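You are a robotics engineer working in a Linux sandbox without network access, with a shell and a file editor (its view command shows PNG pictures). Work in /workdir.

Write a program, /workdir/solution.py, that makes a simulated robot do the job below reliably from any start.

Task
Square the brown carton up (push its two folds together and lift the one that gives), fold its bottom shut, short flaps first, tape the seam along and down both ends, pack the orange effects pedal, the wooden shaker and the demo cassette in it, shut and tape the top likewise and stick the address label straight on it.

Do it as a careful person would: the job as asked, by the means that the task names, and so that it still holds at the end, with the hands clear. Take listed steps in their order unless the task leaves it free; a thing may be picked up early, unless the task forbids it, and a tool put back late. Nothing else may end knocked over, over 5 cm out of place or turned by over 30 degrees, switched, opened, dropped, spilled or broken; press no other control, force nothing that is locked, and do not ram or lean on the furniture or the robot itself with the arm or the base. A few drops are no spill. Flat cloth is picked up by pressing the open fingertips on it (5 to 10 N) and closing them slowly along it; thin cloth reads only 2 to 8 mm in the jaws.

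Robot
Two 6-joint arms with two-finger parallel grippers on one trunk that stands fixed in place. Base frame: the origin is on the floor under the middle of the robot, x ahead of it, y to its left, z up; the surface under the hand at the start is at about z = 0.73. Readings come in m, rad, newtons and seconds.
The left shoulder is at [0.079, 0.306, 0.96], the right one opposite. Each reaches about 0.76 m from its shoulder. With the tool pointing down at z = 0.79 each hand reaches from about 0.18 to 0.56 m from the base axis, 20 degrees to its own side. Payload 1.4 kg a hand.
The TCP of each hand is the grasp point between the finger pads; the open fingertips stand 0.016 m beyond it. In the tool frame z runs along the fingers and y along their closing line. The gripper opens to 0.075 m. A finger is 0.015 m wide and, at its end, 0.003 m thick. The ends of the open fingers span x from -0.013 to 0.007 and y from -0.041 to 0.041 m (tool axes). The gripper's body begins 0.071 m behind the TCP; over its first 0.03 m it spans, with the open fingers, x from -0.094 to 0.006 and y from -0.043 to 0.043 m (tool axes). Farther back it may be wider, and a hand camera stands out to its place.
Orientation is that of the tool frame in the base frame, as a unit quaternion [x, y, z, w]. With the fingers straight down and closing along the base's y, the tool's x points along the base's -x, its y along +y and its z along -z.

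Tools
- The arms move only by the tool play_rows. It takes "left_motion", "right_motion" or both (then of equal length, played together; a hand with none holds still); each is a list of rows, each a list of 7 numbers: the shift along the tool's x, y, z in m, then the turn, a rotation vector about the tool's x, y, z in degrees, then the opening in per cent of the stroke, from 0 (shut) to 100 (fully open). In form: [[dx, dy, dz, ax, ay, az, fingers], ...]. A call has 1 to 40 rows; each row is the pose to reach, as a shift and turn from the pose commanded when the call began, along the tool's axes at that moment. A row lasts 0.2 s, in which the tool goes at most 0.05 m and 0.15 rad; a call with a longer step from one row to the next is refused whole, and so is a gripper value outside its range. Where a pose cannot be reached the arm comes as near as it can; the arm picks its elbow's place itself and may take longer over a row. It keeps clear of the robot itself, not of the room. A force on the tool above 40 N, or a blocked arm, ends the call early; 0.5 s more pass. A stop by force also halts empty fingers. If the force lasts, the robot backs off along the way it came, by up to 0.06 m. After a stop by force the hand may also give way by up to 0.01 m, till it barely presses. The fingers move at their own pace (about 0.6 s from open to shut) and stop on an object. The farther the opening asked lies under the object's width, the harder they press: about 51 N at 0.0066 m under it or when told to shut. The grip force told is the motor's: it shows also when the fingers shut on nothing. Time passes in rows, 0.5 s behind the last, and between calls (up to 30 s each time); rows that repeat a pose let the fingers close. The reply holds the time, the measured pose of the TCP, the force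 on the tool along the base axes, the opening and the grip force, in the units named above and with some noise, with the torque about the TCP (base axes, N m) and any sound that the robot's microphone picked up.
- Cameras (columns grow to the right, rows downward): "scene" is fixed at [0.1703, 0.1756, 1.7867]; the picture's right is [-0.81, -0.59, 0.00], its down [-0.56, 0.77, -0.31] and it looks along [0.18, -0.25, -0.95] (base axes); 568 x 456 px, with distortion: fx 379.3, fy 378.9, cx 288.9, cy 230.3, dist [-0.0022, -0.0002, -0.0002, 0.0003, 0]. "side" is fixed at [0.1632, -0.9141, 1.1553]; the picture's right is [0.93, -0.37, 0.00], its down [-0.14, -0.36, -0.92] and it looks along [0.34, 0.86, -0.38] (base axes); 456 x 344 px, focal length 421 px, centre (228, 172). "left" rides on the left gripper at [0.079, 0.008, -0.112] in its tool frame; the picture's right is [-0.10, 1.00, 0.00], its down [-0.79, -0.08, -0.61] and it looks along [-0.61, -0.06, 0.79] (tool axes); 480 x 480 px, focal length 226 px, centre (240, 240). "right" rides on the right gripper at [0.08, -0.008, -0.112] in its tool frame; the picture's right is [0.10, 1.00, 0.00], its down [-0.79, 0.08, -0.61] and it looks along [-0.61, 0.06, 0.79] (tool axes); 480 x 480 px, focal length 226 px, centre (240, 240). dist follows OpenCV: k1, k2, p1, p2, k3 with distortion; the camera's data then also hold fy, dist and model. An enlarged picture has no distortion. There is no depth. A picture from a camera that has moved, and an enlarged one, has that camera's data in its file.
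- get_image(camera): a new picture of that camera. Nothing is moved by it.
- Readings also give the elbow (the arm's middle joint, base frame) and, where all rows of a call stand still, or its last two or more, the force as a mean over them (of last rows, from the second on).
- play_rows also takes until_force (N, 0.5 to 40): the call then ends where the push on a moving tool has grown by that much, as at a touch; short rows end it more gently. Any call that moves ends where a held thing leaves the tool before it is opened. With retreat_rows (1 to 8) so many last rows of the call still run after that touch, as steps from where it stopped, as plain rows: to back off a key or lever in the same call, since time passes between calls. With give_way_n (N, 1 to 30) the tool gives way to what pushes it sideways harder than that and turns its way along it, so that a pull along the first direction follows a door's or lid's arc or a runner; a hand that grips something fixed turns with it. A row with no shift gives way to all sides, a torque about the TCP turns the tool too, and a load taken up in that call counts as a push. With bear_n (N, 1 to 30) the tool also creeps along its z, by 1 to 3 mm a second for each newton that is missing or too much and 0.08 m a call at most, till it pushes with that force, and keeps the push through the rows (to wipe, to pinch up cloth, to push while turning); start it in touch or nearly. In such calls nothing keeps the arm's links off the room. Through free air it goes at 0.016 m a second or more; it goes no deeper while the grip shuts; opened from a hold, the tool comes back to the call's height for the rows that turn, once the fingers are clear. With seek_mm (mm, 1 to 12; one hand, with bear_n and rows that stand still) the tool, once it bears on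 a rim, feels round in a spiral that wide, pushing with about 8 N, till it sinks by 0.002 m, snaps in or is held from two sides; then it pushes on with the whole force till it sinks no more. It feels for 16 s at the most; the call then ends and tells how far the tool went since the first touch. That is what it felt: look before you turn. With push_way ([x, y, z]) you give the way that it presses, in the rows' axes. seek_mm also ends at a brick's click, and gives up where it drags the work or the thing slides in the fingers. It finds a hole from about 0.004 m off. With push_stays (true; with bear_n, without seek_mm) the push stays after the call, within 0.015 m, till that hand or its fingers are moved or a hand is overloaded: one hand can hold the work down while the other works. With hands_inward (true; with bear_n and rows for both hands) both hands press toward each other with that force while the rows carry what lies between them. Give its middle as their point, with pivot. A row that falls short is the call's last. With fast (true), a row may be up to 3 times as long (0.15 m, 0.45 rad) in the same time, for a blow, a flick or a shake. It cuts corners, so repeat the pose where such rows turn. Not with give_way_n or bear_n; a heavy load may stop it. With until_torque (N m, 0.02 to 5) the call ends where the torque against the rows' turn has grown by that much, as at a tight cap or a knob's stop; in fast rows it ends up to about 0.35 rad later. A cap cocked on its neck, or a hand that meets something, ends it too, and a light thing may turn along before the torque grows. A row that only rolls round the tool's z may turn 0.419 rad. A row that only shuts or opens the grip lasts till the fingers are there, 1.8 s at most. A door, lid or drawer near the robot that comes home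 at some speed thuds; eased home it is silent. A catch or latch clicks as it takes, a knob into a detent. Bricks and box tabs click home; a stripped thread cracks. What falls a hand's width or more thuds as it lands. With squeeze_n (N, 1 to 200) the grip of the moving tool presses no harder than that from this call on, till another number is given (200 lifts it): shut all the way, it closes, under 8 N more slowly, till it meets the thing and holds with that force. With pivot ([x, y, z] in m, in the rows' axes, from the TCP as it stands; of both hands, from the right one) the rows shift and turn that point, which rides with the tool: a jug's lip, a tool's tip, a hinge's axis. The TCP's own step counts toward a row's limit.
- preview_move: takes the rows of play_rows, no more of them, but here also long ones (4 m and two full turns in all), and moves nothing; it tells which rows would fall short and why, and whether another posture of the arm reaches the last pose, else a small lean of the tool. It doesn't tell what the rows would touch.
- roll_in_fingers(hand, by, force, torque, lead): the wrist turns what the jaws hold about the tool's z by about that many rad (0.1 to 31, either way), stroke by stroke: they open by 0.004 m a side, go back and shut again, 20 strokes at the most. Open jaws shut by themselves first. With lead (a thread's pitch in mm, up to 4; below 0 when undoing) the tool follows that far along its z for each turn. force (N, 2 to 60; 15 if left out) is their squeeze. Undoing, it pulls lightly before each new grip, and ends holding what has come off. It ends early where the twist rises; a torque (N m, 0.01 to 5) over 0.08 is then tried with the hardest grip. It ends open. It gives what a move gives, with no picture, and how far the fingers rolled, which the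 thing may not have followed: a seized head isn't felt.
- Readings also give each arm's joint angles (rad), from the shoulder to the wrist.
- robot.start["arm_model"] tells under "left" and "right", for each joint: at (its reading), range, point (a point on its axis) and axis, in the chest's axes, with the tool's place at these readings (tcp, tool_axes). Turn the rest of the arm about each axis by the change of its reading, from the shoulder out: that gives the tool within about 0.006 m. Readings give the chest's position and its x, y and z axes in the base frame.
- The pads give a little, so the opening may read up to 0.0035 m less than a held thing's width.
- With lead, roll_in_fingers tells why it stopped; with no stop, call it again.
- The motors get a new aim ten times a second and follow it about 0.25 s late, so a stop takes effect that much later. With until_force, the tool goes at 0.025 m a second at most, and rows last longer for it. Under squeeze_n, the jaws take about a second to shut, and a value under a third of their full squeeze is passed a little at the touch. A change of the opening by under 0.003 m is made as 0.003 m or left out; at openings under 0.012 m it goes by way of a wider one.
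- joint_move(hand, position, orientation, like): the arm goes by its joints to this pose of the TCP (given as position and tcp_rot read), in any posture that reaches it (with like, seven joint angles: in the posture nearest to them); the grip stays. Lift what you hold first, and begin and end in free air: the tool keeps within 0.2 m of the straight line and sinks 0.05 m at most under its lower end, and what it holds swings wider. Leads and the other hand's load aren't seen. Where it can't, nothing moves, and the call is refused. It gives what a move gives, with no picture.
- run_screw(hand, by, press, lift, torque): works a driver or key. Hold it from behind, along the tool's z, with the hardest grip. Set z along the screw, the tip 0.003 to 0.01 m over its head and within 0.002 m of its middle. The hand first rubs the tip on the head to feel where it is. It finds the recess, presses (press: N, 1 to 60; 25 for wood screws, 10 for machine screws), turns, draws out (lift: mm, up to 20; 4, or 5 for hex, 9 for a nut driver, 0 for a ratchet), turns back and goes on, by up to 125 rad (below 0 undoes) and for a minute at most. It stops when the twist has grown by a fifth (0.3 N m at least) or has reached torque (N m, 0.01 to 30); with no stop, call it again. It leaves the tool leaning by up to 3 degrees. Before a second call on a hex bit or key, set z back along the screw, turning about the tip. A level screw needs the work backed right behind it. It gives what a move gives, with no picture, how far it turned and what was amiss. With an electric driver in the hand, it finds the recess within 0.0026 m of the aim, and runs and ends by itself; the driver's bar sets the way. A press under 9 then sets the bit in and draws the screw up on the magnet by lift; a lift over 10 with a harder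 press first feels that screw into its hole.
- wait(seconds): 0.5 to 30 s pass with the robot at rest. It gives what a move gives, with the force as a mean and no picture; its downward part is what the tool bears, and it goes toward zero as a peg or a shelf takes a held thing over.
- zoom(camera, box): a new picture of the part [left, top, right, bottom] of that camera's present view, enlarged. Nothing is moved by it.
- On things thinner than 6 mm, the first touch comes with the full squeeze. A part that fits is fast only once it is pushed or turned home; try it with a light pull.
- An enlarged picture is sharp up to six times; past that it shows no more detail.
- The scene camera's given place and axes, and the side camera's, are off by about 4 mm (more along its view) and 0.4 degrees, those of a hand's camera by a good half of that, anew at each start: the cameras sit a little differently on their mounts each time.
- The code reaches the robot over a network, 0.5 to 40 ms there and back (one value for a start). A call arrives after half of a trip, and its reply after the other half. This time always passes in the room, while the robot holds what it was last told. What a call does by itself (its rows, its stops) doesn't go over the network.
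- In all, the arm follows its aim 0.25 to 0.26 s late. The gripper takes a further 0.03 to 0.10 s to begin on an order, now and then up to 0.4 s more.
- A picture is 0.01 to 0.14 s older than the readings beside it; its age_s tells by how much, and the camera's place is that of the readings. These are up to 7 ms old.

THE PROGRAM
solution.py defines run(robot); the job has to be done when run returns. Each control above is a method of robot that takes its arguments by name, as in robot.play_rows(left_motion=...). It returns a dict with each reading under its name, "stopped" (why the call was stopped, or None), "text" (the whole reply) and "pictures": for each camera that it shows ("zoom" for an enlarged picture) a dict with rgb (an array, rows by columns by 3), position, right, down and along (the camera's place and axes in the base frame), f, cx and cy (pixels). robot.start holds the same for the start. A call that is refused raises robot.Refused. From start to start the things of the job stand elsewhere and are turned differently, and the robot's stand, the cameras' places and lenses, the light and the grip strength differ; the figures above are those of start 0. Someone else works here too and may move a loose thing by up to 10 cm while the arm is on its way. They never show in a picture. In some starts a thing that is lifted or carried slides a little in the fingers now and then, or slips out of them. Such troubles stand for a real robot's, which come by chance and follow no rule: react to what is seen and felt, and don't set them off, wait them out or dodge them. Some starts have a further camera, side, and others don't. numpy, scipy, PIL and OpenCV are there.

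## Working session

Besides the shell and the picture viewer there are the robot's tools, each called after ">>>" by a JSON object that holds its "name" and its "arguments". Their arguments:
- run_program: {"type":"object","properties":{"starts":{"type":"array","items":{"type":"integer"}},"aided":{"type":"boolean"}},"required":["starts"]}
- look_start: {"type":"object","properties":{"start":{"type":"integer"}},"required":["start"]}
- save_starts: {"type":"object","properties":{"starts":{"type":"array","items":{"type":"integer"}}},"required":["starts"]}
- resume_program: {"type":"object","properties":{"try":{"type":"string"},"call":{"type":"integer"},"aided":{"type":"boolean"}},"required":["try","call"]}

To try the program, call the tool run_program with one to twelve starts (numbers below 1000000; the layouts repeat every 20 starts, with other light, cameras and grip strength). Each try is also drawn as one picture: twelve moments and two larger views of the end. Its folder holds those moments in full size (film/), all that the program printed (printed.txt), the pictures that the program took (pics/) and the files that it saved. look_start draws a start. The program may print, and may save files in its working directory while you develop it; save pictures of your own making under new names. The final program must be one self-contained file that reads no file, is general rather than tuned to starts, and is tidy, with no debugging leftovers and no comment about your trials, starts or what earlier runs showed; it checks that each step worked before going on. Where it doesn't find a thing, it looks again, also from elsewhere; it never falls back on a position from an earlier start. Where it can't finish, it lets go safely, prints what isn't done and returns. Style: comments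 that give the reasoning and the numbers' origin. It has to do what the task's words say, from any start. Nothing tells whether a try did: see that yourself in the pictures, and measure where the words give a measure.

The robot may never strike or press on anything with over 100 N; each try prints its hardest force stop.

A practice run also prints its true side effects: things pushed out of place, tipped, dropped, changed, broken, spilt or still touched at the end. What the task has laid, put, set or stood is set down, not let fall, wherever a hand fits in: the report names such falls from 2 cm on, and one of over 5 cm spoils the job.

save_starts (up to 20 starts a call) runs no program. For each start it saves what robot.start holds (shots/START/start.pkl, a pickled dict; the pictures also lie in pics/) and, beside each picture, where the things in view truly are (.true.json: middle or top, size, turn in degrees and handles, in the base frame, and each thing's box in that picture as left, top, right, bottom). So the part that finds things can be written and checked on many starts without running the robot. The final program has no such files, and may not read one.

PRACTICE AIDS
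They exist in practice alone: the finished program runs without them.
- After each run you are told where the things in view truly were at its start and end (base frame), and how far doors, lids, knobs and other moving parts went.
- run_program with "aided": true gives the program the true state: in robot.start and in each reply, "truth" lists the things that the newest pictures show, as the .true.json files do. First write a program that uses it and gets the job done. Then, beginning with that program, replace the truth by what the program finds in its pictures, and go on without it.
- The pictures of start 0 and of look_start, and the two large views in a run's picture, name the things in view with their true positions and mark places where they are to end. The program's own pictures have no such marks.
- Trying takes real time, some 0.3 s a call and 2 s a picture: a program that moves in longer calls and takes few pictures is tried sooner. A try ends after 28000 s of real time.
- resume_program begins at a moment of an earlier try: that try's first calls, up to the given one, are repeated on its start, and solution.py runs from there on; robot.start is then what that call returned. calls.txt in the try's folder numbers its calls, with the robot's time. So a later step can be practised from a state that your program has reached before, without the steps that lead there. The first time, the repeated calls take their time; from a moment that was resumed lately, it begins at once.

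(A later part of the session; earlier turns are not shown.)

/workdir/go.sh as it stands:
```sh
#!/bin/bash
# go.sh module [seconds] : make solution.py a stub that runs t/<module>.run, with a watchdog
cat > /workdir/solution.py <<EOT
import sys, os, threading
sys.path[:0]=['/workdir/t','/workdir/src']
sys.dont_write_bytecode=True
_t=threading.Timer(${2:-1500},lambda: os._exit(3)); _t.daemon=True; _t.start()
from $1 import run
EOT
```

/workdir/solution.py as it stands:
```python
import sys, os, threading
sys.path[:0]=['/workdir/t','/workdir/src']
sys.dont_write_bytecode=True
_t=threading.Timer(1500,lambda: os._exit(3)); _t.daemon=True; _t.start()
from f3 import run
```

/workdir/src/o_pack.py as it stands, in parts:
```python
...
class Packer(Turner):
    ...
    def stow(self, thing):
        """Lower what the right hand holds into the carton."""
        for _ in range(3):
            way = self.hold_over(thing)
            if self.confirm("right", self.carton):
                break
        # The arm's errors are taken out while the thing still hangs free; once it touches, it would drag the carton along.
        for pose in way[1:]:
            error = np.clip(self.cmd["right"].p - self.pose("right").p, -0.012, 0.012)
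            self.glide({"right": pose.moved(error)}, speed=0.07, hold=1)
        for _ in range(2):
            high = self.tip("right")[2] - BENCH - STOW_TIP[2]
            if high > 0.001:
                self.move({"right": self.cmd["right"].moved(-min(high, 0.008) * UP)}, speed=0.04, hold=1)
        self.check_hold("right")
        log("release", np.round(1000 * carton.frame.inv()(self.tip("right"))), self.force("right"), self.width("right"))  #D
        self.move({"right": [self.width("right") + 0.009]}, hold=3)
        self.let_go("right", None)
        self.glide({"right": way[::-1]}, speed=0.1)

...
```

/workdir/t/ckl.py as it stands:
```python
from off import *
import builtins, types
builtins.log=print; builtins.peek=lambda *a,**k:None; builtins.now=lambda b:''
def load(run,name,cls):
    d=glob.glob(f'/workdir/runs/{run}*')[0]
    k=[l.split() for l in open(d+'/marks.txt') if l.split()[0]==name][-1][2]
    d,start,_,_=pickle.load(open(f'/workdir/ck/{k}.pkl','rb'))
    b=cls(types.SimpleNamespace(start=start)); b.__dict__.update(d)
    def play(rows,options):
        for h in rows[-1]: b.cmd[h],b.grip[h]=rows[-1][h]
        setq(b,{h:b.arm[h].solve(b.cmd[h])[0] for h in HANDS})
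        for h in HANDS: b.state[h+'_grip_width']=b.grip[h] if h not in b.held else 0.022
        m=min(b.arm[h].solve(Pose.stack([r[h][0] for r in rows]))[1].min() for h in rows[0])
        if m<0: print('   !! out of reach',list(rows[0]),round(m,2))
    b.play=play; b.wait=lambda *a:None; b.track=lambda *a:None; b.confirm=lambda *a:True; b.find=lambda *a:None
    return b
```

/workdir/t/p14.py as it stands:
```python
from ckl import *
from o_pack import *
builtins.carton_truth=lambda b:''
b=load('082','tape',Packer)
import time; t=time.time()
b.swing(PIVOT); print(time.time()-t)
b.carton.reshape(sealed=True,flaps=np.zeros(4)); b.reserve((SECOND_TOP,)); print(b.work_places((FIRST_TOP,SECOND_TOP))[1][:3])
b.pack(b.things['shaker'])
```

```bash
cd /workdir; sed -i 's/np.round(1000 \* carton.frame.inv()(self.tip("right")))/np.round(1000 * self.carton.frame.inv()(self.tip("right")))/' src/o_pack.py; cd t; timeout 200 python3 p14.py 2>&1 | tail -20; cd ..; ./go.sh r6 3000
```

```text
arrange 0 0.76 1.41 [1.0, 1.0, 1.0, 0.91, 0.9, 0.89]
swing [array([ 0.94,  0.  , -0.34]), array([-0.64,  0.6 , -0.48])]
3.9569034576416016
places [  0.44  -0.16 -54.  ] [1.42 1.27]
places [  0.46  -0.18 -54.  ] [1.32 1.09]
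[1.3246 1.3052 1.2846]
shift shaker left 3.41 [  0.4636   0.1487 157.9518] [ 0.44  0.1  60.  ]
 taken shaker left 0.022 [-0.5   0.   -0.87]
 taken shaker right 0.022 [ 0.22  0.   -0.98]
stow shaker -5 0.224 0.74 [0.26 0.33 0.41 0.48 0.55 0.67]
release [-28. -40.  49.] [ 0.5 -0.2 -0.1] 0.022
```

```bash
cd /workdir; cat src/j_handle.py
```

```text
from h_survey import *

LOOSE = ("effects pedal", "shaker", "cassette", "tape gun")
GUN_WEIGHT, GUN_MIDDLE = 4.3, vec(0.025, 0, 0.029)  # N, as the arm feels it; where that acts in the gun's frame

# The things go across the carton, where the short flaps don't sweep: the low ones on the bottom flaps and the cassette
# upright between them. For each: its place along the carton, the floor's height there, the grasp's depth.
STOWAGE = {"effects pedal": (0.046, 0.0073, 0.016), "shaker": (-0.028, 0.0073, 0.019), "cassette": (0.011, 0.0033, 0.0243)}
# The deepest the fingertips get: the camera's bracket is then 6 mm over the near flap, the gripper 9 mm from the far one.
STOW_TIP, STOW_LEAN = vec(0, -0.04, 0.049), 5.0


def comfort(ease):
    """The worth of an ease: it falls steeply under a quarter (5 degrees to a joint's stop, or 8 mm of room)."""
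    return np.minimum(4 * ease, 0.8 + 0.8 * ease)


def gun_grasp(flipped, lean=15.0):
    """On the handle near the roll, deep enough for the pads to bear the gun's moment; flipped: camera to the roller."""
    along = xyz(sin(lean), 0, -cos(lean))
    return Pose(vec(-0.055, -0.017, 0.029) + 0.006 * along, aim(along, vec(1 if flipped else -1, 0, 0)))


def pinches(thing, along, bite, lean, side, across):
    """Grasps from above across a thing's width: the tool in its frame once held and when coming to it, and the liking.

    A lean along the thing leaves the pads flat on it. With a lean across it, which reaches farther, the one pad meets
    the upper edge and the other fingertip the face below; shutting then tips the thing.
    """
    width, height = 2 * thing.blocks[0].half[1], thing.hulls[0][:, 2].max()
    slant, way = np.abs(across), np.sign(across)
    lowest = height - 0.004 - 0.012 * sin(slant)  # under the top, for the lower fingertip when still open
    bite = np.minimum(bite, lowest * cos(slant) - width * sin(slant))
    held = tipped(xyz(along, 0, height - bite), aim(xyz(side * sin(lean), 0, -cos(lean)), xyz(side, 0, 0)))
    edge, gap = xyz(0, way * width / 2, height), (width + bite * sin(slant)) / cos(slant)
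    coming = Pose(edge, turn(vec(1, 0, 0), across)) * Pose(xyz(0, -way * (gap - width) / 2, 0) - edge) * held
    keep = (bite > 0.008) & (gap < 0.05)
    return held[keep], coming[keep], -slant[keep] / 40


def grasps(thing):
    """The ways to take a thing in order to lay it elsewhere, in the form that `pinches` gives."""
    if thing.name == "tape gun":
        tools = gun_grasp(False, vec(15, 0, 30))
        return tools, tools, vec(0, -0.15, -0.15)
    return pinches(thing, 0.0, 0.025, *grid((0, -15, 15, -30, 30, -45, 45), (-1, 1), np.arange(-40, 41, 10)))


def uses(thing):
    """The grasps in which the right hand can work with the gun or pack a thing."""
    if thing.name == "tape gun":
        # Only with its camera toward the roller can the wrist follow the gun round the carton.
        tools = Pose.stack([gun_grasp(True)])
        return tools, tools, vec(0)
    _, floor, bite = STOWAGE[thing.name]
    length, height = 2 * thing.blocks[0].half[0], thing.hulls[0][:, 2].max()
    # The hand can't reach the carton's floor. So a low thing is held by one end, at a slant that lets the other touch it.
    lean = STOW_LEAN - np.arcsin(np.clip((STOW_TIP[2] + bite - height - floor) / (length - 0.019), 0, 1)) / DEG
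    side, across = grid((-1, 1), np.arange(-30, 31, 10) if thing.name == "cassette" else [0])
    return pinches(thing, side * (length / 2 - 0.019), bite, lean, side, across)


class Handler(Surveyor):
    """Touching, taking and putting down."""

    def __init__(self, robot):
        super().__init__(robot)
        self.held = {}  # hand: (thing, the tool in the thing's frame)
        self.zone = []  # the room that the work on the carton will need

    def travel(self, hand, goal, obstacles, speed=0.24):
        """Rows count from the robot's last command. Where a stop has left that unsure, the hand's place tells it."""
        command = self.bearing_load(hand, self.pose(hand)) if hand in self.held else self.pose(hand)
        far, angle = command.gap(self.cmd[hand])
        if far > 0.012 or angle > 0.09:
            log("resync", hand, round(far, 3), round(angle, 2))  #D
            self.cmd[hand] = command
        super().travel(hand, goal, obstacles, speed)

    def reach(self, hand, goal, opening):
        """Take an empty hand to a pose. Its jaws open only there, where the room for that is known."""
        if opening < self.grip[hand]:
            self.move({hand: [opening]}, squeeze_n=200)
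        self.travel(hand, goal, self.obstacles())
        if opening > self.grip[hand]:
            self.move({hand: [opening]}, squeeze_n=200)

    def pressing(self, hand, pose, force):
        """The command for fingertips that are at `pose` and exert `force`."""
        return self.arm[hand].pushing(pose, (force, pose(0, 0, TIP)))

    def tip(self, hand):
        return self.pose(hand)(0, 0, TIP)

    def settle(self, hand, pose, command=None):
        """Go to a pose in free air, and take out the 2 to 4 mm that the joints' friction leaves."""
        self.glide({hand: command or pose}, speed=0.08, hold=1)
        for _ in range(2):
            miss = pose.p - self.pose(hand).p
            if np.linalg.norm(miss) < 0.0015:
                break
            self.glide({hand: self.cmd[hand].moved(np.clip(miss, -0.008, 0.008))}, hold=1)

    def land(self, hand, pose):
        """Set the fingertips down on what should lie at `pose`; returns how much higher it does."""
        for depth in (0.012, 0.02, 0.028):  # the arm gives about 2 mm to a newton
            self.move({hand: pose.moved(-depth * UP)}, speed=0.06)
            if self.force(hand)[2] > 3:
                break
        return (self.tip(hand) - pose(0, 0, TIP))[2]

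    def fixed(self):
        return self.obstacles(self.carton, *(self.things[name] for name in LOOSE))[1:]

    def rate(self, stations, far):
        """The ease of each of several plans; a station is (hand, its pose in each plan, opening, what it works on)."""
        return np.min([np.minimum(self.ease(hand, poses, far, [BENCH_TOP] + near, opening), 1.0)
                       for hand, poses, opening, near in stations], 0)

    def styles_for(self, stations, count, liking):
        """For each of `count` plans, the style that suits one hand best; stations(plans, styles) gives its poses."""
        plan, style = grid(np.arange(count), np.arange(len(liking)))
        own = stations(plan, style)
        ease = self.rate(own, self.fixed())
        roomy = self.rate(own, self.obstacles(self.carton)[1:]) > np.minimum(0.3, ease - 0.01)
        return (comfort(ease) + liking[style] + 0.8 * roomy).reshape(count, -1).argmax(1)

    def judge(self, stations, swept=None):
        """The worth of each of several plans: its ease, less 0.8 for each loose thing that would have to give way.

        `swept` holds, for each plan, the balls that the carton or the gun goes through.
        """
        def scores(far):
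            ease = self.rate(stations, far)
            return ease if swept is None else np.minimum(ease, clearance(swept, far + self.trunk) / 0.03)

        alone = scores(self.fixed())
        each = np.array([alone] + [scores(thing.solid()) for thing in self.on_bench() if thing.name in LOOSE])
        blocking = each < np.minimum(0.3, alone)
        ease = np.where(blocking, 1, each).min(0)
        return comfort(ease) - 0.8 * blocking.sum(0), ease

    def room_for(self, stations, k, swept=None):
        """All that plan k goes through, as an obstacle."""
        balls = [arm_balls(self.arm[h], self.arm[h].solve(poses[k])[0], self.carried(h, w)) for h, poses, w, _ in stations]
        return Cloud("work", np.vstack(balls + ([] if swept is None else [swept[k]])))

    def arrange(self, stations, liking, swept=None):
        """Choose one of the plans for some work on the carton, and put aside the loose things that are in its way."""
        worth, ease = self.judge(stations, swept)
        k = int((worth + liking).argmax())
        log("arrange", k, round(ease[k], 2), round(worth[k], 2), [round(float(self.rate([(h, p[k], w, n)], self.fixed())), 2) for h, p, w, n in stations])  #D
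        if ease[k] < 0:
            raise Failed("there is no room for the hands")
        keep_off = [self.room_for(stations, k, swept)] + self.zone
        for thing in self.on_bench():
            balls = np.vstack([block.balls(0.004) for block in thing.solid()]) if thing.name in LOOSE else None
            if balls is not None and clearance(balls, keep_off) < 0.005:
                self.put_aside(thing, keep_off)
        return k

    def can_take(self, hand, thing, poses):
        """The ease of coming to a thing at these poses, or of leaving it."""
        stations = [(hand, pose, self.opening_for(thing), []) for pose in (poses, poses * Pose(-0.06 * UP))]
        return self.rate(stations, self.obstacles(thing)[1:])

    def ways_to_take(self, hand, thing, choices=None):
        """(score, tool in the thing's frame, tool in the base frame) of the grasps that this hand has room for."""
        tools, coming, liking = choices or grasps(thing)
        poses = thing.frame * coming
        ease = self.can_take(hand, thing, poses)
        scores = np.minimum(3 * ease, 0.8 + ease) + liking
        return [(scores[k], tools[k], poses[k]) for k in np.argsort(-scores) if ease[k] > 0.08]

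    @staticmethod
    def opening_for(thing):
        return 0.054 if thing.name == "tape gun" else 0.068

    def confirm(self, hand, thing):
        """See with a hand's camera whether a thing still lies where it did; if not, it is looked for anew."""
        others = [hull for other in self.on_bench(thing) for hull in other.shape()]
        place, match = thing.fit([self.look(hand)], place_of(thing.frame), others, (0.008, 0.008, 5))
        far, angle = thing.frame.gap(flat_pose(*place))
        log("confirm", thing.name, round(match, 2), np.round((place - place_of(thing.frame)) * (1000, 1000, 1), 1))  #D
        if match > 0.55 and far < 0.008 and angle < 6 * DEG:
            return True
        if thing is self.carton:
            self.track()
        else:
            self.find(thing)
        return False

    def take(self, hand, thing, tool, pose):
        """Grasp a thing at `pose` and lift it a little. False if it has been moved or wasn't caught."""
        above = pose * Pose(-0.06 * UP)
        self.reach(hand, above, self.opening_for(thing))
        self.settle(hand, above)
        if not self.confirm(hand, thing):
            return False
        self.move({hand: self.cmd[hand] * Pose(0.06 * UP)}, speed=0.08, hold=1)
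        self.move({hand: [0.0]}, hold=4, squeeze_n=200)
        self.held[hand] = (thing, tool)
        self.load[hand] = placed(np.vstack([block.balls(min(block.half.min(), 0.016)) for block in thing.blocks]), tool.inv())
        self.last_seen, thing.frame = thing.frame, None
        self.move({hand: self.bearing_load(hand, pose.moved(0.03 * UP))}, speed=0.06, hold=1)
        self.check_hold(hand)
        log(now(self), "taken", thing.name, hand, self.width(hand), np.round(thing.blocks and self.last_seen.inv().R @ pose.R[:, 2], 2))  #D
        return True

    def bearing_load(self, hand, pose, *loads):
        """The command for a hand that holds something; only the gun is heavy enough to bend the arm."""
        thing, tool = self.held[hand]
        weight = GUN_WEIGHT if thing.name == "tape gun" else 0.5
        return self.arm[hand].pushing(pose, (weight * UP, (pose * tool.inv())(GUN_MIDDLE)), *loads)

    def check_hold(self, hand):
        if self.width(hand) < 0.01:
            raise Slipped(f"the {self.held[hand][0].name} is not in the hand")

    def let_go(self, hand, frame):
        thing, _ = self.held.pop(hand)
        thing.frame, self.load[hand] = frame, np.zeros((0, 4))

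    def put(self, hand, frame):
        """Set what a hand holds down on the bench."""
        thing, tool = self.held[hand]
        pose = frame * tool
        self.travel(hand, self.bearing_load(hand, pose.moved(0.035 * UP)), self.obstacles(), speed=0.15)
        self.check_hold(hand)
        self.settle(hand, pose.moved(0.012 * UP), self.bearing_load(hand, pose.moved(0.012 * UP)))
        self.move({hand: pose.moved(-0.004 * UP)}, speed=0.04, hold=1)
        self.move({hand: [self.opening_for(thing)]}, hold=3)
        self.let_go(hand, frame)
        self.glide({hand: pose * Pose(-0.06 * UP)}, speed=0.1)

    def free_places(self, thing, keep_off):
        """Frames, on a 2 cm grid, where a thing lies well on the bench and has room around it."""
        frames = flat_pose(*grid(np.arange(0.2, 0.7, 0.02), np.arange(-0.66, 0.32, 0.02), np.arange(-90, 91, 15)))
        middle = frames(thing.blocks[-1 if len(thing.blocks) == 1 else 1].frame.p)
        frames = frames[self.ground.depth(middle) > 0.06]
        balls = placed(np.vstack([block.balls(0.025) for block in thing.blocks]), frames)
        free = clearance(balls, self.obstacles(thing)[1:] + self.trunk) > 0.012
        return frames[free][clearance(balls[free], keep_off) > 0.01]

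    def shift(self, thing, frames, liking, hands=HANDS):
        """Move a thing to one of these frames, as one hand can do best; again if it slips or is moved."""
        for _ in range(4):
            plans = []
            for hand in hands:
                for score, tool, pose in self.ways_to_take(hand, thing)[:6]:
                    reach = np.flatnonzero(self.arm[hand].solve(frames * tool)[1] > 0.1)
                    reach = reach[np.argsort(-liking[reach])[:150]]
                    if len(reach):
                        total = np.minimum(3 * self.can_take(hand, thing, frames[reach] * tool), 1.2) + liking[reach]
                        plans.append((score + total.max(), hand, tool, pose, frames[reach[total.argmax()]]))
            if not plans:
                raise Failed(f"the {thing.name} can't be moved")
            score, hand, tool, pose, frame = max(plans, key=lambda plan: plan[0])
            log("shift", thing.name, hand, round(score, 2), place_of(thing.frame), place_of(frame))  #D
            try:
                if not self.take(hand, thing, tool, pose):
                    continue
                self.put(hand, frame)
            except Slipped:
                self.lost(hand)
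                continue
            return self.find(thing)
        raise Failed(f"the {thing.name} could not be moved")

    def fetch(self, thing, choices):
        """Take a thing in the right hand by one of these grasps; where it lies ill for that, it is first laid elsewhere."""
        for _ in range(5):
            ways = self.ways_to_take("right", thing, choices)
            if not ways:
                frames = self.free_places(thing, self.zone if thing.name == "tape gun" else [])
                ease = self.handiness(thing, frames, choices)
                self.shift(thing, frames[ease > 0.3], (ease + self.nearness(thing, frames))[ease > 0.3])
                continue
            try:
                if self.take("right", thing, *ways[0][1:]):
                    return
            except Slipped:
                self.lost("right")
        raise Failed(f"the {thing.name} could not be taken")

    def handiness(self, thing, frames, choices):
        """For each frame: the ease with which the right hand could take a thing there by an upright one of these grasps."""
        tools, _, liking = choices
        best = np.full(len(frames.p), -1.0)
        for k in np.flatnonzero(liking == 0):
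            reach = np.flatnonzero(self.arm["right"].solve(frames * tools[k])[1] > 0.1)
            if len(reach):
                best[reach] = np.maximum(best[reach], self.can_take("right", thing, frames[reach] * tools[k]))
        return best

    def lost(self, hand):
        """After a slip: free the hand and find the thing again."""
        thing, tool = self.held[hand]
        below = place_of(self.pose(hand) * tool.inv())
        self.let_go(hand, flat_pose(*below))
        self.glide({hand: [0.075, self.pose(hand).moved(0.04 * UP)]}, speed=0.1)
        self.find(thing)

    def put_aside(self, thing, keep_off):
        """Lay a thing out of the way: nearby, and best where it can be taken for its use."""
        frames = self.free_places(thing, keep_off)
        self.shift(thing, frames, self.nearness(thing, frames) + np.clip(3 * self.handiness(thing, frames, uses(thing)), 0, 1.5))

    @staticmethod
    def nearness(thing, frames):
        return -3 * np.linalg.norm(frames.p - thing.frame.p, axis=1)
```

```bash
cd /workdir; cat src/b_body.py src/e_sizes.py src/h_survey.py
```

```text
from a_base import *

# Each hand's camera in its tool frame, from the robot's description.
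CAMERA = {hand: Pose((0.0795, 0.008 * side, -0.112), aim(vec(-0.61, -0.06 * side, 0.79), vec(-0.1 * side, 1, 0)))
          for hand, side in zip(HANDS, (1, -1))}


class View:
    """A picture with its camera: maps between pixels and the base frame."""

    def __init__(self, data, correction=Pose()):
        self.rgb = np.ascontiguousarray(data["rgb"])
        self.size = vec(*self.rgb.shape[1::-1])
        self.given = Pose(data["position"], aim(data["along"], np.array(data["right"], float)))
        self.pose = correction * self.given
        self.f = vec(data["f"], data.get("fy", data["f"]))
        self.c = vec(data["cx"], data["cy"])
        self.dist = np.array(data.get("dist", np.zeros(5)), float)

    def pixel(self, points):
        d = (points - self.pose.p) @ self.pose.R
        xy = d[..., :2] / np.maximum(d[..., 2:], 1e-3)
        if self.dist.any():
            k1, k2, p1, p2, k3 = self.dist
            x, y = xy[..., 0], xy[..., 1]
            r2 = np.minimum(x * x + y * y, 1.5)
            radial = 1 + r2 * (k1 + r2 * (k2 + r2 * k3))
            xy = np.stack([x * radial + 2 * p1 * x * y + p2 * (r2 + 2 * x * x),
                           y * radial + p1 * (r2 + 2 * y * y) + 2 * p2 * x * y], -1)
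        return xy * self.f + self.c - 0.5

    def ray(self, pixels):
        xy = (np.asarray(pixels, float) + 0.5 - self.c) / self.f
        if self.dist.any():
            xy = cv2.undistortPoints(xy.reshape(-1, 1, 2), np.eye(3), self.dist).reshape(xy.shape)
        return np.concatenate([xy, np.ones_like(xy[..., :1])], -1) @ self.pose.R.T

    def hit(self, pixels, z):
        """Where the pixels' rays meet the level z."""
        d = self.ray(pixels)
        return self.pose.p + d * ((z - self.pose.p[2]) / d[..., 2:])


class Body:
    """The robot's controls in absolute, corrected poses. Keeps track of the commanded pose of each hand.

    `read` is each arm as its motors tell it, `arm` as it truly is; they are alike until the calibration.
    """

    def __init__(self, robot):
        self.robot = robot
        self.state = dict(robot.start)
        chest = Pose(self.state["chest position"], np.array(self.state["chest axes"]).T)
        self.read = {h: Kinematics(robot.start["arm_model"][h], chest) for h in HANDS}
        self.arm = dict(self.read)
        self.mounts = {camera: Pose() for camera in HANDS + ("scene",)}  # how each camera is off
        self.cmd = {h: self.pose(h) for h in HANDS}
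        self.grip = {h: 0.075 for h in HANDS}

    def call(self, name, **arguments):
        reply = getattr(self.robot, name)(**arguments)
        self.state.update(reply)
        return reply

    def joints(self, hand):
        return np.array(self.state[hand + "_joint angles"])[Kinematics.REAL]

    def correction(self, hand, q, mount=Pose()):
        """The motion from where the tool (or what is mounted on it) is read at these angles to where it is."""
        return self.arm[hand].chain(q)[0] * mount * self.read[hand].chain(q)[0].inv()

    def pose(self, hand):
        told = Pose(self.state[hand + "_position"], Rotation.from_quat(self.state[hand + "_tcp_rot"]).as_matrix())
        return self.correction(hand, self.joints(hand)) * told

    def force(self, hand):
        return np.array(self.state[hand + "_force"])

    def width(self, hand):
        return self.state[hand + "_grip_width"]

    def view(self, camera, data):
        mount = self.mounts[camera]
        return View(data, self.correction(camera, self.joints(camera), mount) if camera in HANDS else mount)

    def wait(self, seconds=0.5):
        self.call("wait", seconds=seconds)

    def move(self, paths, speed=0.15, spin=35.0, hold=0, **options):
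        """Lead the hands through their lists of poses (m/s, degrees/s); both keep in step.

        A number in a list is a new opening in m. Returns why the move was stopped, or None.
        """
        paths = {h: list(p) if isinstance(p, (list, tuple)) else [p] for h, p in paths.items()}
        now = {h: (self.cmd[h], self.grip[h]) for h in paths}
        rows = []
        for k in range(max(len(p) for p in paths.values())):
            goal, count = dict(now), 1
            for h, path in paths.items():
                if k < len(path) and isinstance(path[k], Pose):
                    goal[h] = (path[k], now[h][1])
                    far, angle = now[h][0].gap(path[k])
                    # A row lasts 0.2 s and may go 0.05 m and 0.15 rad, of which the correction may take a little.
                    count = max(count, int(np.ceil(max(far / min(0.2 * speed, 0.045),
                                                       angle / min(0.2 * spin * DEG, 0.135)) - 1e-6)))
                elif k < len(path):
                    goal[h] = (now[h][0], float(np.clip(path[k], 0, 0.075)))
            rows += [{h: (now[h][0].toward(goal[h][0], i / count), goal[h][1]) for h in paths}
                     for i in range(1, count + 1)]
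            now = goal
        rows += [now] * hold
        for first in range(0, len(rows), 40):
            stopped = self.play(rows[first:first + 40], options)
            if stopped:
                return stopped
        return None

    def glide(self, paths, **options):
        """A move that nothing should stop."""
        stopped = self.move(paths, **options)
        if stopped:
            raise (Slipped if "held thing" in stopped else Failed)(f"a move was stopped: {stopped}")

    def play(self, rows, options):
        motions = {}
        for h in rows[0]:
            poses = Pose.stack([self.cmd[h]] + [row[h][0] for row in rows])
            told = self.correction(h, self.arm[h].solve(poses)[0]).inv() * poses
            steps = told[0].inv() * told[1:]
            openings = [row[h][1] / 0.00075 for row in rows]
            motions[h + "_motion"] = np.column_stack([steps.p, rotvec(steps.R) / DEG, np.clip(openings, 0, 100)]).tolist()
        reply = self.call("play_rows", **motions, **options)
        stopped = reply["stopped"]
        found = re.search(r"row (\d+)", stopped or "")
        k = min(int(found.group(1)), len(rows)) - 1 if found else len(rows) - 1
        for h in rows[0]:
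            start, (end, self.grip[h]) = rows[k - 1][h][0] if k else self.cmd[h], rows[k][h]
            if stopped and "now the measured one" in reply["text"]:
                end = self.pose(h)
            elif stopped:
                # The command is left on the stopped row's line, as far along as the tool got.
                line = end.p - start.p
                share = (self.pose(h).p - start.p) @ line / max(line @ line, 1e-8)
                end = start.toward(end, float(np.clip(share, -3, 1)))
            self.cmd[h] = end
        return stopped
from d_sight import *

# The carton, measured on pictures of it: half the distance between its walls' mid-planes, the card's thickness.
LONG, SHORT, CARD = 0.1067, 0.0767, 0.0033
# Half the height of the walls: to the hinges of the long flaps, and to those of the short ones. The flaps' length.
RIM, LOW_RIM, FLAP = 0.051, 0.047, 0.0755

# The flat carton in the frame of its lowest wall (x from fold to fold, y toward its top flaps): four walls with flaps.
FLAT = [span(xs, (-half, half), zs).corners()
        for (x0, x1), rim, inset, zs in (((-0.105, 0.105), RIM, 0.002, (0, 0.0033)),
                                         ((0.105, 0.255), LOW_RIM, 0.004, (0.001, 0.0065)),
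                                         ((-0.105, 0.045), LOW_RIM, 0.004, (0.0045, 0.009)),
                                         ((0.045, 0.255), RIM, 0.002, (0.009, 0.0123)))
        for xs, half in (((x0, x1), rim), ((x0 + inset, x1 - inset), rim + FLAP))]
from g_things import *

BENCH_TOP = span((0.0, 1.2), (-1.0, 1.0), (BENCH - 0.3, BENCH), "bench")
# Before the things are known, the arms keep above all that may lie on the bench.
UNKNOWN = span((0.0, 1.2), (-1.0, 1.0), (BENCH - 0.3, BENCH + 0.09), "low things")
# The part of the bench on which the job's things may lie.
WORK_AREA = np.array([(x, y, BENCH) for x in np.linspace(0.25, 0.65, 6) for y in np.linspace(-0.55, 0.25, 11)])


def around(point, radius):
    return point + radius * heading(np.arange(0, 360, 45))


class Surveyor(Looker):
    """A robot that finds the job's things and keeps track of them."""

    def __init__(self, robot):
        super().__init__(robot)
        self.things = the_things()
        self.carton = self.things["carton"]
        self.ground = Ground(self.develop("scene", self.lens["scene"]), [])

    def on_bench(self, *but):
        return [thing for thing in self.things.values() if thing.frame is not None and thing not in but]

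    def obstacles(self, *but):
        """All that the arms must keep off, but for the things named."""
        return [BENCH_TOP] + self.ground.blocks + [block for thing in self.on_bench(*but) for block in thing.solid()]

    def face(self, hand, point, normal):
        """Show a point to the hand's camera, as nearly from along `normal` as there is room for."""
        poses, ease = self.showing(hand, point, self.obstacles())
        way = np.linalg.norm(self.arm[hand].solve(poses)[0] - self.joints(hand), axis=1)
        score = np.minimum(4 * ease, 2) + 2 * unit((poses * CAMERA[hand]).p - point) @ normal - 0.1 * way
        self.move({hand: [0.0]})
        self.travel(hand, poses[int(score.argmax())], self.obstacles())
        self.wait()

    def possible(self, point):
        """Whether one of the job's things can be at this point: on the bench, within reach, not in a sign."""
        signs = [block for block in self.ground.blocks if block.name == "sign"]
        reach = min(np.linalg.norm(point - arm.base) for arm in self.arm.values())
        return self.ground.depth(point) > -0.02 and reach < 0.78 and point[1] < 0.35 and clearance(sized(point, 0)[None], signs) > 0

    def search(self, thing, obstacles):
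        """Find a thing with the scene camera: where it was, where its colour shows, and then all over the bench."""
        others = [hull for other in self.on_bench(thing) for hull in other.shape()]
        radius = 0.07 + np.ptp(np.vstack(thing.hulls), axis=0).max() / 2

        def spots():
            if thing.frame is not None:
                self.clear_view(np.vstack(thing.shape()), obstacles)
                yield thing.middle()
            self.clear_view(WORK_AREA, obstacles)
            yield from thing.hints(self.look(), self.possible, others)[:10]
            yield from (vec(x, y, BENCH) for x in (0.22, 0.37, 0.52, 0.67) for y in np.arange(-0.55, 0.3, 0.16))

        for spot in spots():
            found = thing.candidates(self.look("scene", around(spot, radius)), self.possible, others)
            if found and found[0][1] > 0.5:
                close = self.look("scene", np.vstack(thing.shape(flat_pose(*found[0][0]))))
                place, match = thing.fit([close], found[0][0], others, (0.005, 0.005, 4))
                if match > 0.65:
                    thing.frame = flat_pose(*place)
                    return True
        return False

    def search_by_hand(self, thing, obstacles):
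        """Look for a thing with the hands' cameras, which see behind what hides it from the scene camera."""
        others = [hull for other in self.on_bench(thing) for hull in other.shape()]
        spots = [] if thing.frame is None else [thing.middle()]
        for spot in spots + [vec(0.4, y, BENCH) for y in (-0.15, 0.1, -0.4)]:
            hand = HANDS[int(spot[1] < -0.05)]
            for pose in self.viewpoints(hand, spot, obstacles + [UNKNOWN], 3):
                self.travel(hand, pose, obstacles + [UNKNOWN])
                self.wait()
                picture = self.look(hand)
                found = thing.candidates(picture, self.possible, others)
                if found and found[0][1] > 0.6:
                    thing.frame = flat_pose(*thing.fit([picture], found[0][0], others, (0.005, 0.005, 4))[0])
                    return True
            self.park(hand, obstacles + [UNKNOWN])
        return False

    def find(self, thing, obstacles=None):
        obstacles = self.obstacles() if obstacles is None else obstacles
        if not (self.search(thing, obstacles) or self.search_by_hand(thing, obstacles)):
            raise Failed(f"the {thing.name} is not to be seen")
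        # Carton and label look the same when turned half round; the one lies with x to the right, the other with x ahead.
        if thing is self.carton and thing.frame.R[1, 0] > 0 or thing.name == "label" and thing.frame.R[0, 0] < 0:
            thing.frame = thing.frame.turned(UP, 180, thing.middle())

    def track(self, *stances):
        """Look where the carton has got to. If it isn't as expected, it may also be in one of these other stances."""
        carton = self.carton
        others = [hull for other in self.on_bench(carton) for hull in other.shape()]

        def close_look():
            self.clear_view(np.vstack([np.vstack(carton.shape())[::3], carton.middle()]), self.obstacles())
            points = np.vstack([around(corner, 0.04) for corner in carton.solid()[0].corners()])
            return carton.track(self.look("scene", points), others)

        if close_look() > 0.93:
            return
        self.clear_view(WORK_AREA, self.obstacles())
        wide = self.look("scene", around(carton.middle(), 0.38))
        guesses = list(carton.guesses(wide, (carton.stance,) + stances, self.possible, others))
        if guesses:
            carton.__dict__.update(max(guesses, key=lambda guess: guess[0])[1].__dict__)
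        if close_look() < 0.82:
            raise Failed("the carton does not lie or stand as it should")

    def survey(self):
        """Calibrate arms and cameras on the flat carton, then find everything."""
        flat = self.carton
        for h in HANDS:
            self.park(h, [UNKNOWN] + self.ground.blocks, WORK_AREA)
        self.move({h: [0.0] for h in HANDS})
        self.ground = Ground(self.look(), [])
        rough = [UNKNOWN] + self.ground.blocks
        for _ in range(3):
            self.find(flat, rough)
            before, shots = flat.frame, []
            for h in HANDS:
                for pose in self.viewpoints(h, flat.middle(), rough, 6):
                    self.travel(h, pose, rough)
                    self.wait()
                    shots.append((h, self.joints(h), self.look(h)))
                self.park(h, rough, WORK_AREA)
            self.find(flat, rough)
            if before.gap(flat.frame)[0] > 0.004:
                continue  # someone has moved it in between
            shots.append(("scene", None, self.look("scene", np.vstack(flat.shape()))))
            told = {h: self.read[h].chain(self.arm[h].solve(self.cmd[h])[0])[0] for h in HANDS}
            place, share = self.calibrate(place_of(flat.frame), shots)
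            self.cmd = {h: self.correction(h, self.read[h].solve(told[h])[0]) * told[h] for h in HANDS}
            if share > 0.5:
                break
        else:
            raise Failed("the cameras could not be calibrated")
        flat.frame = flat_pose(*place)
        for thing in list(self.things.values())[1:]:
            self.find(thing, rough)
        self.clear_view(WORK_AREA, rough)
        self.ground = Ground(self.look(), [block.corners() for thing in self.on_bench() for block in thing.solid()])
```

>>> {"name": "run_program", "arguments": {"starts": [5,3,7,10], "aided": true}}

```text
start 5: the program ran to its end; ended at 490 s after 304 calls; force stops 0; side effects: pk carton back bottom is still touched; pk carton front bottom is still touched; pk gun is still touched; picture: runs/088_start5/film.png
truly, at the start (base frame, m): brown carton middle [0.475, -0.085, 0.732], turned -90.0 degrees; orange effects pedal middle [0.336, 0.144, 0.749], turned 178.0 degrees; brown carton inside top [0.43, -0.085, 0.808], turned -90.0 degrees; wooden shaker middle [0.465, 0.149, 0.748], turned -112.0 degrees; demo cassette middle [0.665, -0.16, 0.765], turned -88.0 degrees; address label middle [0.6, 0.155, 0.805], turned -90.0 degrees; woofer middle [0.415, 0.465, 0.759], turned -90.0 degrees; brass thumb nut middle [0.395, 0.563, 0.737], turned -90.0 degrees; brown carton front bottom flap middle [0.386, -0.085, 0.732], turned to 0.0 degrees (shut 90.0, open 0.0); brown carton left bottom flap middle [0.39, -0.055, 0.738], turned to 0.0 degrees (shut 90.0, open 0.0); brown carton back bottom flap middle [0.386, -0.235, 0.741], turned to 0.0 degrees (shut 90.0, open 0.0); woofer ring middle [0.415, 0.345, 0.735], turned -90.0 degrees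; brown carton right bottom flap middle [0.39, -0.265, 0.734], turned to -0.0 degrees (shut 90.0, open 0.0); brown carton left wall middle [0.475, -0.055, 0.738], turned to 2.0 degrees (shut 90.0, open 0.0); brown carton back wall middle [0.475, -0.235, 0.741], turned to 178.0 degrees (shut 90.0, open 0.0); brown carton right wall middle [0.475, -0.265, 0.734], turned to 2.0 degrees (shut 90.0, open 0.0)
truly, at the end (base frame, m): brown carton middle [0.367, -0.204, 0.856], turned -45.0 degrees; orange effects pedal middle [0.336, 0.144, 0.749], turned 178.0 degrees; brown carton inside top [0.422, -0.15, 0.901], turned -45.0 degrees; wooden shaker middle [0.465, 0.149, 0.748], turned -112.0 degrees; demo cassette middle [0.665, -0.16, 0.765], turned -88.0 degrees; address label middle [0.6, 0.155, 0.805], turned -90.0 degrees; brown carton right bottom flap middle [0.474, -0.2, 0.904], turned to 89.1 degrees (shut 90.0, open 0.0); brown carton back bottom flap middle [0.456, -0.126, 0.921], turned to 68.5 degrees (shut 90.0, open 0.0); brown carton front bottom flap middle [0.393, -0.179, 0.919], turned to 71.2 degrees (shut 90.0, open 0.0); red tape gun middle [0.559, -0.305, 0.996], turned 155.0 degrees; brown carton right wall middle [0.499, -0.228, 0.856], turned to 87.4 degrees (shut 90.0, open 0.0); brown carton left bottom flap middle [0.375, -0.105, 0.901], turned to 92.6 degrees (shut 90.0, open 0.0); brown carton back wall middle [0.481, -0.101, 0.856], turned to 92.6 degrees (shut 90.0, open 0.0); brown carton left wall middle [0.349, -0.077, 0.856], turned to 87.4 degrees (shut 90.0, open 0.0); brown carton right top flap middle [0.499, -0.229, 0.772], turned to 0.0 degrees (shut 90.0, open 0.0); brown carton back top flap middle [0.481, -0.101, 0.768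], turned to 0.5 degrees (shut 90.0, open 0.0)
truly, parts that move: brown carton front bottom flap turns from 90 (shut) to 0 (open) degrees: 0 at the start, 0 to 90.4 on the way, 71.2 at the end; brown carton left bottom flap turns from 90 (shut) to 0 (open) degrees: 0 at the start, 0 to 170.1 on the way, 92.6 at the end; brown carton back bottom flap turns from 90 (shut) to 0 (open) degrees: 0 at the start, -9 to 90.3 on the way, 68.5 at the end; brown carton right bottom flap turns from 90 (shut) to 0 (open) degrees: -0 at the start, -0 to 135.7 on the way, 89.1 at the end; brown carton left wall turns from 90 (shut) to 0 (open) degrees: 2 at the start, 2 to 135 on the way, 87.4 at the end; brown carton back wall turns from 90 (shut) to 0 (open) degrees: 178 at the start, 45 to 178 on the way, 92.6 at the end; brown carton right wall turns from 90 (shut) to 0 (open) degrees: 2 at the start, 2 to 135 on the way, 87.4 at the end; brown carton left top flap turns from 90 (shut) to 0 (open) degrees: 0 at the start, 0 to 0 on the way, -0 at the end

start 3: the program ran to its end; ended at 164 s after 133 calls; force stops 0; side effects: none; picture: runs/088_start3/film.png
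truly, at the start (base frame, m): orange effects pedal middle [0.465, 0.059, 0.749], turned 99.0 degrees; brown carton inside top [0.38, -0.185, 0.808], turned -90.0 degrees; wooden shaker middle [0.466, -0.027, 0.748], turned 109.0 degrees; demo cassette middle [0.61, -0.137, 0.765], turned -70.0 degrees; address label middle [0.582, 0.065, 0.805], turned -83.0 degrees; woofer middle [0.365, 0.365, 0.759], turned -90.0 degrees; brown carton back bottom flap middle [0.336, -0.335, 0.741], turned to 0.0 degrees (shut 90.0, open 0.0); brass thumb nut middle [0.345, 0.463, 0.737], turned -90.0 degrees; brown carton back wall middle [0.425, -0.335, 0.741], turned to 178.0 degrees (shut 90.0, open 0.0); brown carton right bottom flap middle [0.34, -0.365, 0.734], turned to -0.0 degrees (shut 90.0, open 0.0); brown carton right wall middle [0.425, -0.365, 0.734], turned to 2.0 degrees (shut 90.0, open 0.0); brass thumb nut middle [0.4, 0.463, 0.737], turned -90.0 degrees; brown carton front bottom flap middle [0.336, -0.185, 0.732], turned to 0.0 degrees (shut 90.0, open 0.0); brown carton left bottom flap middle [0.34, -0.155, 0.738], turned to 0.0 degrees (shut 90.0, open 0.0); brown carton back top flap middle [0.514, -0.335, 0.741], turned to 0.0 degrees (shut 90.0, open 0.0); brown carton left wall middle [0.425, -0.155, 0.738], turned to 2.0 degrees (shut 90.0, open 0.0)
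truly, at the end (base frame, m): brown carton middle [0.425, -0.185, 0.732], turned -90.0 degrees; orange effects pedal middle [0.465, 0.059, 0.749], turned 99.0 degrees; brown carton inside top [0.38, -0.185, 0.808], turned -90.0 degrees; wooden shaker middle [0.466, -0.027, 0.748], turned 109.0 degrees; demo cassette middle [0.61, -0.137, 0.765], turned -70.0 degrees; address label middle [0.582, 0.065, 0.805], turned -83.0 degrees; woofer middle [0.365, 0.365, 0.759], turned -90.0 degrees; woofer ring middle [0.365, 0.245, 0.735], turned -90.0 degrees; brass thumb nut middle [0.4, 0.463, 0.737], turned -90.0 degrees; plywood frame middle [0.54, 0.385, 0.742], turned 0.0 degrees; grey baffle middle [0.54, 0.238, 0.741], turned 0.0 degrees; brown carton back bottom flap middle [0.336, -0.335, 0.741], turned to 0.0 degrees (shut 90.0, open 0.0); brown carton right bottom flap middle [0.34, -0.365, 0.734], turned to -0.0 degrees (shut 90.0, open 0.0); brown carton front bottom flap middle [0.336, -0.185, 0.732], turned to 0.0 degrees (shut 90.0, open 0.0); brown carton back wall middle [0.425, -0.335, 0.741], turned to 178.0 degrees (shut 90.0, open 0.0); brown carton left bottom flap middle [0.34, -0.155, 0.738], turned to 0.0 degrees (shut 90.0, open 0.0)
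truly, parts that move: brown carton back bottom flap turns from 90 (shut) to 0 (open) degrees: 0 at the start, 0 to 0 on the way, 0 at the end; brown carton back wall turns from 90 (shut) to 0 (open) degrees: 178 at the start, 178 to 178 on the way, 178 at the end; brown carton right bottom flap turns from 90 (shut) to 0 (open) degrees: -0 at the start, -0 to -0 on the way, -0 at the end; brown carton right wall turns from 90 (shut) to 0 (open) degrees: 2 at the start, 2 to 2 on the way, 2 at the end; brown carton front bottom flap turns from 90 (shut) to 0 (open) degrees: 0 at the start, 0 to 0 on the way, 0 at the end; brown carton left bottom flap turns from 90 (shut) to 0 (open) degrees: 0 at the start, 0 to 0 on the way, 0 at the end; brown carton back top flap turns from 90 (shut) to 0 (open) degrees: 0 at the start, 0 to 0 on the way, 0 at the end; brown carton left wall turns from 90 (shut) to 0 (open) degrees: 2 at the start, 2 to 2 on the way, 2 at the end

start 7: the program ran to its end; ended at 149 s after 109 calls; force stops 0; side effects: none; picture: runs/088_start7/film.png
truly, at the start (base frame, m): brown carton middle [0.393, -0.221, 0.732], turned -76.0 degrees; orange effects pedal middle [0.253, -0.033, 0.749], turned -16.0 degrees; brown carton inside top [0.35, -0.232, 0.808], turned -76.0 degrees; wooden shaker middle [0.369, 0.05, 0.748], turned 47.0 degrees; demo cassette middle [0.588, -0.193, 0.765], turned -73.0 degrees; address label middle [0.493, 0.063, 0.805], turned -69.0 degrees; brown carton left bottom flap middle [0.303, -0.213, 0.738], turned to 0.0 degrees (shut 90.0, open 0.0); brown carton front bottom flap middle [0.307, -0.243, 0.732], turned to 0.0 degrees (shut 90.0, open 0.0); brown carton left wall middle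 [0.385, -0.192, 0.738], turned to 2.0 degrees (shut 90.0, open 0.0); brown carton back bottom flap middle [0.344, -0.388, 0.741], turned to 0.0 degrees (shut 90.0, open 0.0); woofer ring middle [0.315, 0.245, 0.735], turned -90.0 degrees; brown carton back wall middle [0.43, -0.366, 0.741], turned to 178.0 degrees (shut 90.0, open 0.0); brown carton right bottom flap middle [0.355, -0.416, 0.734], turned to -0.0 degrees (shut 90.0, open 0.0); brown carton left top flap middle [0.467, -0.171, 0.738], turned to 0.0 degrees (shut 90.0, open 0.0); label feeder middle [0.517, 0.072, 0.767], turned -69.0 degrees; brown carton front top flap middle [0.479, -0.199, 0.732], turned to 0.0 degrees (shut 90.0, open 0.0)
truly, at the end (base frame, m): orange effects pedal middle [0.253, -0.033, 0.749], turned -16.0 degrees; brown carton inside top [0.35, -0.232, 0.808], turned -76.0 degrees; wooden shaker middle [0.369, 0.05, 0.748], turned 47.0 degrees; demo cassette middle [0.588, -0.193, 0.765], turned -73.0 degrees; address label middle [0.493, 0.063, 0.805], turned -69.0 degrees; brown carton right wall middle [0.438, -0.395, 0.734], turned to 2.0 degrees (shut 90.0, open 0.0); brown carton left wall middle [0.385, -0.192, 0.738], turned to 2.0 degrees (shut 90.0, open 0.0); brown carton right bottom flap middle [0.355, -0.416, 0.734], turned to -0.0 degrees (shut 90.0, open 0.0); brown carton back wall middle [0.43, -0.366, 0.741], turned to 178.0 degrees (shut 90.0, open 0.0); brown carton left top flap middle [0.467, -0.171, 0.738], turned to 0.0 degrees (shut 90.0, open 0.0); brown carton left bottom flap middle [0.303, -0.213, 0.738], turned to 0.0 degrees (shut 90.0, open 0.0); brown carton right top flap middle [0.52, -0.374, 0.734], turned to -0.0 degrees (shut 90.0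, open 0.0); brown carton back bottom flap middle [0.344, -0.388, 0.741], turned to 0.0 degrees (shut 90.0, open 0.0); brown carton back top flap middle [0.516, -0.344, 0.741], turned to 0.0 degrees (shut 90.0, open 0.0); brown carton front top flap middle [0.479, -0.199, 0.732], turned to 0.0 degrees (shut 90.0, open 0.0); brown carton front bottom flap middle [0.307, -0.243, 0.732], turned to 0.0 degrees (shut 90.0, open 0.0)
truly, parts that move: brown carton left bottom flap turns from 90 (shut) to 0 (open) degrees: 0 at the start, 0 to 0 on the way, 0 at the end; brown carton front bottom flap turns from 90 (shut) to 0 (open) degrees: 0 at the start, 0 to 0 on the way, 0 at the end; brown carton left wall turns from 90 (shut) to 0 (open) degrees: 2 at the start, 2 to 2 on the way, 2 at the end; brown carton back bottom flap turns from 90 (shut) to 0 (open) degrees: 0 at the start, 0 to 0 on the way, 0 at the end; brown carton back wall turns from 90 (shut) to 0 (open) degrees: 178 at the start, 178 to 178 on the way, 178 at the end; brown carton right bottom flap turns from 90 (shut) to 0 (open) degrees: -0 at the start, -0 to -0 on the way, -0 at the end; brown carton left top flap turns from 90 (shut) to 0 (open) degrees: 0 at the start, 0 to 0 on the way, 0 at the end; brown carton front top flap turns from 90 (shut) to 0 (open) degrees: 0 at the start, 0 to 0 on the way, 0 at the end

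start 10: the program ran to its end; ended at 233 s after 145 calls; force stops 0; side effects: none; picture: runs/088_start10/film.png
truly, at the start (base frame, m): brown carton middle [0.398, -0.132, 0.732], turned -78.0 degrees; orange effects pedal middle [0.405, 0.043, 0.749], turned -101.0 degrees; brown carton inside top [0.355, -0.141, 0.808], turned -78.0 degrees; wooden shaker middle [0.478, 0.159, 0.748], turned 162.0 degrees; demo cassette middle [0.706, -0.099, 0.765], turned -105.0 degrees; address label middle [0.63, 0.071, 0.805], turned -78.0 degrees; brown carton left bottom flap middle [0.309, -0.119, 0.738], turned to 0.0 degrees (shut 90.0, open 0.0); brown carton front bottom flap middle [0.311, -0.15, 0.732], turned to 0.0 degrees (shut 90.0, open 0.0); brown carton back bottom flap middle [0.342, -0.296, 0.741], turned to 0.0 degrees (shut 90.0, open 0.0); brown carton left wall middle [0.392, -0.102, 0.738], turned to 2.0 degrees (shut 90.0, open 0.0); woofer ring middle [0.415, 0.295, 0.735], turned -90.0 degrees; brown carton back wall middle [0.429, -0.278, 0.741], turned to 178.0 degrees (shut 90.0, open 0.0); brown carton left top flap middle [0.475, -0.085, 0.738], turned to 0.0 degrees (shut 90.0, open 0.0); brown carton front top flap middle [0.485, -0.113, 0.732], turned to 0.0 degrees (shut 90.0, open 0.0); brown carton back top flap middle [0.516, -0.26, 0.741], turned to 0.0 degrees (shut 90.0, open 0.0); woofer middle [0.415, 0.415, 0.759], turned -90.0 degrees
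truly, at the end (base frame, m): brown carton middle [0.376, -0.223, 0.856], turned -59.0 degrees; orange effects pedal middle [0.405, 0.043, 0.749], turned -101.0 degrees; brown carton inside top [0.442, -0.183, 0.901], turned -59.0 degrees; wooden shaker middle [0.478, 0.159, 0.748], turned 162.0 degrees; demo cassette middle [0.706, -0.099, 0.765], turned -105.0 degrees; address label middle [0.63, 0.071, 0.805], turned -78.0 degrees; woofer ring middle [0.415, 0.295, 0.735], turned -90.0 degrees; woofer middle [0.415, 0.415, 0.759], turned -90.0 degrees; brass thumb nut middle [0.395, 0.513, 0.737], turned -90.0 degrees; grey baffle middle [0.59, 0.288, 0.741], turned 0.0 degrees; brass thumb nut middle [0.45, 0.513, 0.737], turned -90.0 degrees; brown carton front bottom flap middle [0.376, -0.223, 0.945], turned to 0.2 degrees (shut 90.0, open 0.0); plywood frame middle [0.59, 0.435, 0.742], turned 0.0 degrees; brown carton left bottom flap middle [0.392, -0.103, 0.941], turned to 1.3 degrees (shut 90.0, open 0.0); brown carton right bottom flap middle [0.502, -0.285, 0.941], turned to -0.0 degrees (shut 90.0, open 0.0); brown carton left wall middle [0.392, -0.102, 0.856], turned to 80.9 degrees (shut 90.0, open 0.0)
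truly, parts that move: brown carton left bottom flap turns from 90 (shut) to 0 (open) degrees: 0 at the start, 0 to 3.5 on the way, 1.3 at the end; brown carton front bottom flap turns from 90 (shut) to 0 (open) degrees: 0 at the start, 0 to 0.2 on the way, 0.2 at the end; brown carton back bottom flap turns from 90 (shut) to 0 (open) degrees: 0 at the start, -3.3 to 0.2 on the way, 0.2 at the end; brown carton left wall turns from 90 (shut) to 0 (open) degrees: 2 at the start, 2 to 135 on the way, 80.9 at the end; brown carton back wall turns from 90 (shut) to 0 (open) degrees: 178 at the start, 45 to 178 on the way, 99.1 at the end; brown carton left top flap turns from 90 (shut) to 0 (open) degrees: 0 at the start, 0 to 0 on the way, 0 at the end; brown carton front top flap turns from 90 (shut) to 0 (open) degrees: 0 at the start, 0 to 1.8 on the way, 1.8 at the end; brown carton back top flap turns from 90 (shut) to 0 (open) degrees: 0 at the start, 0 to 0.1 on the way, 0.1 at the end
```

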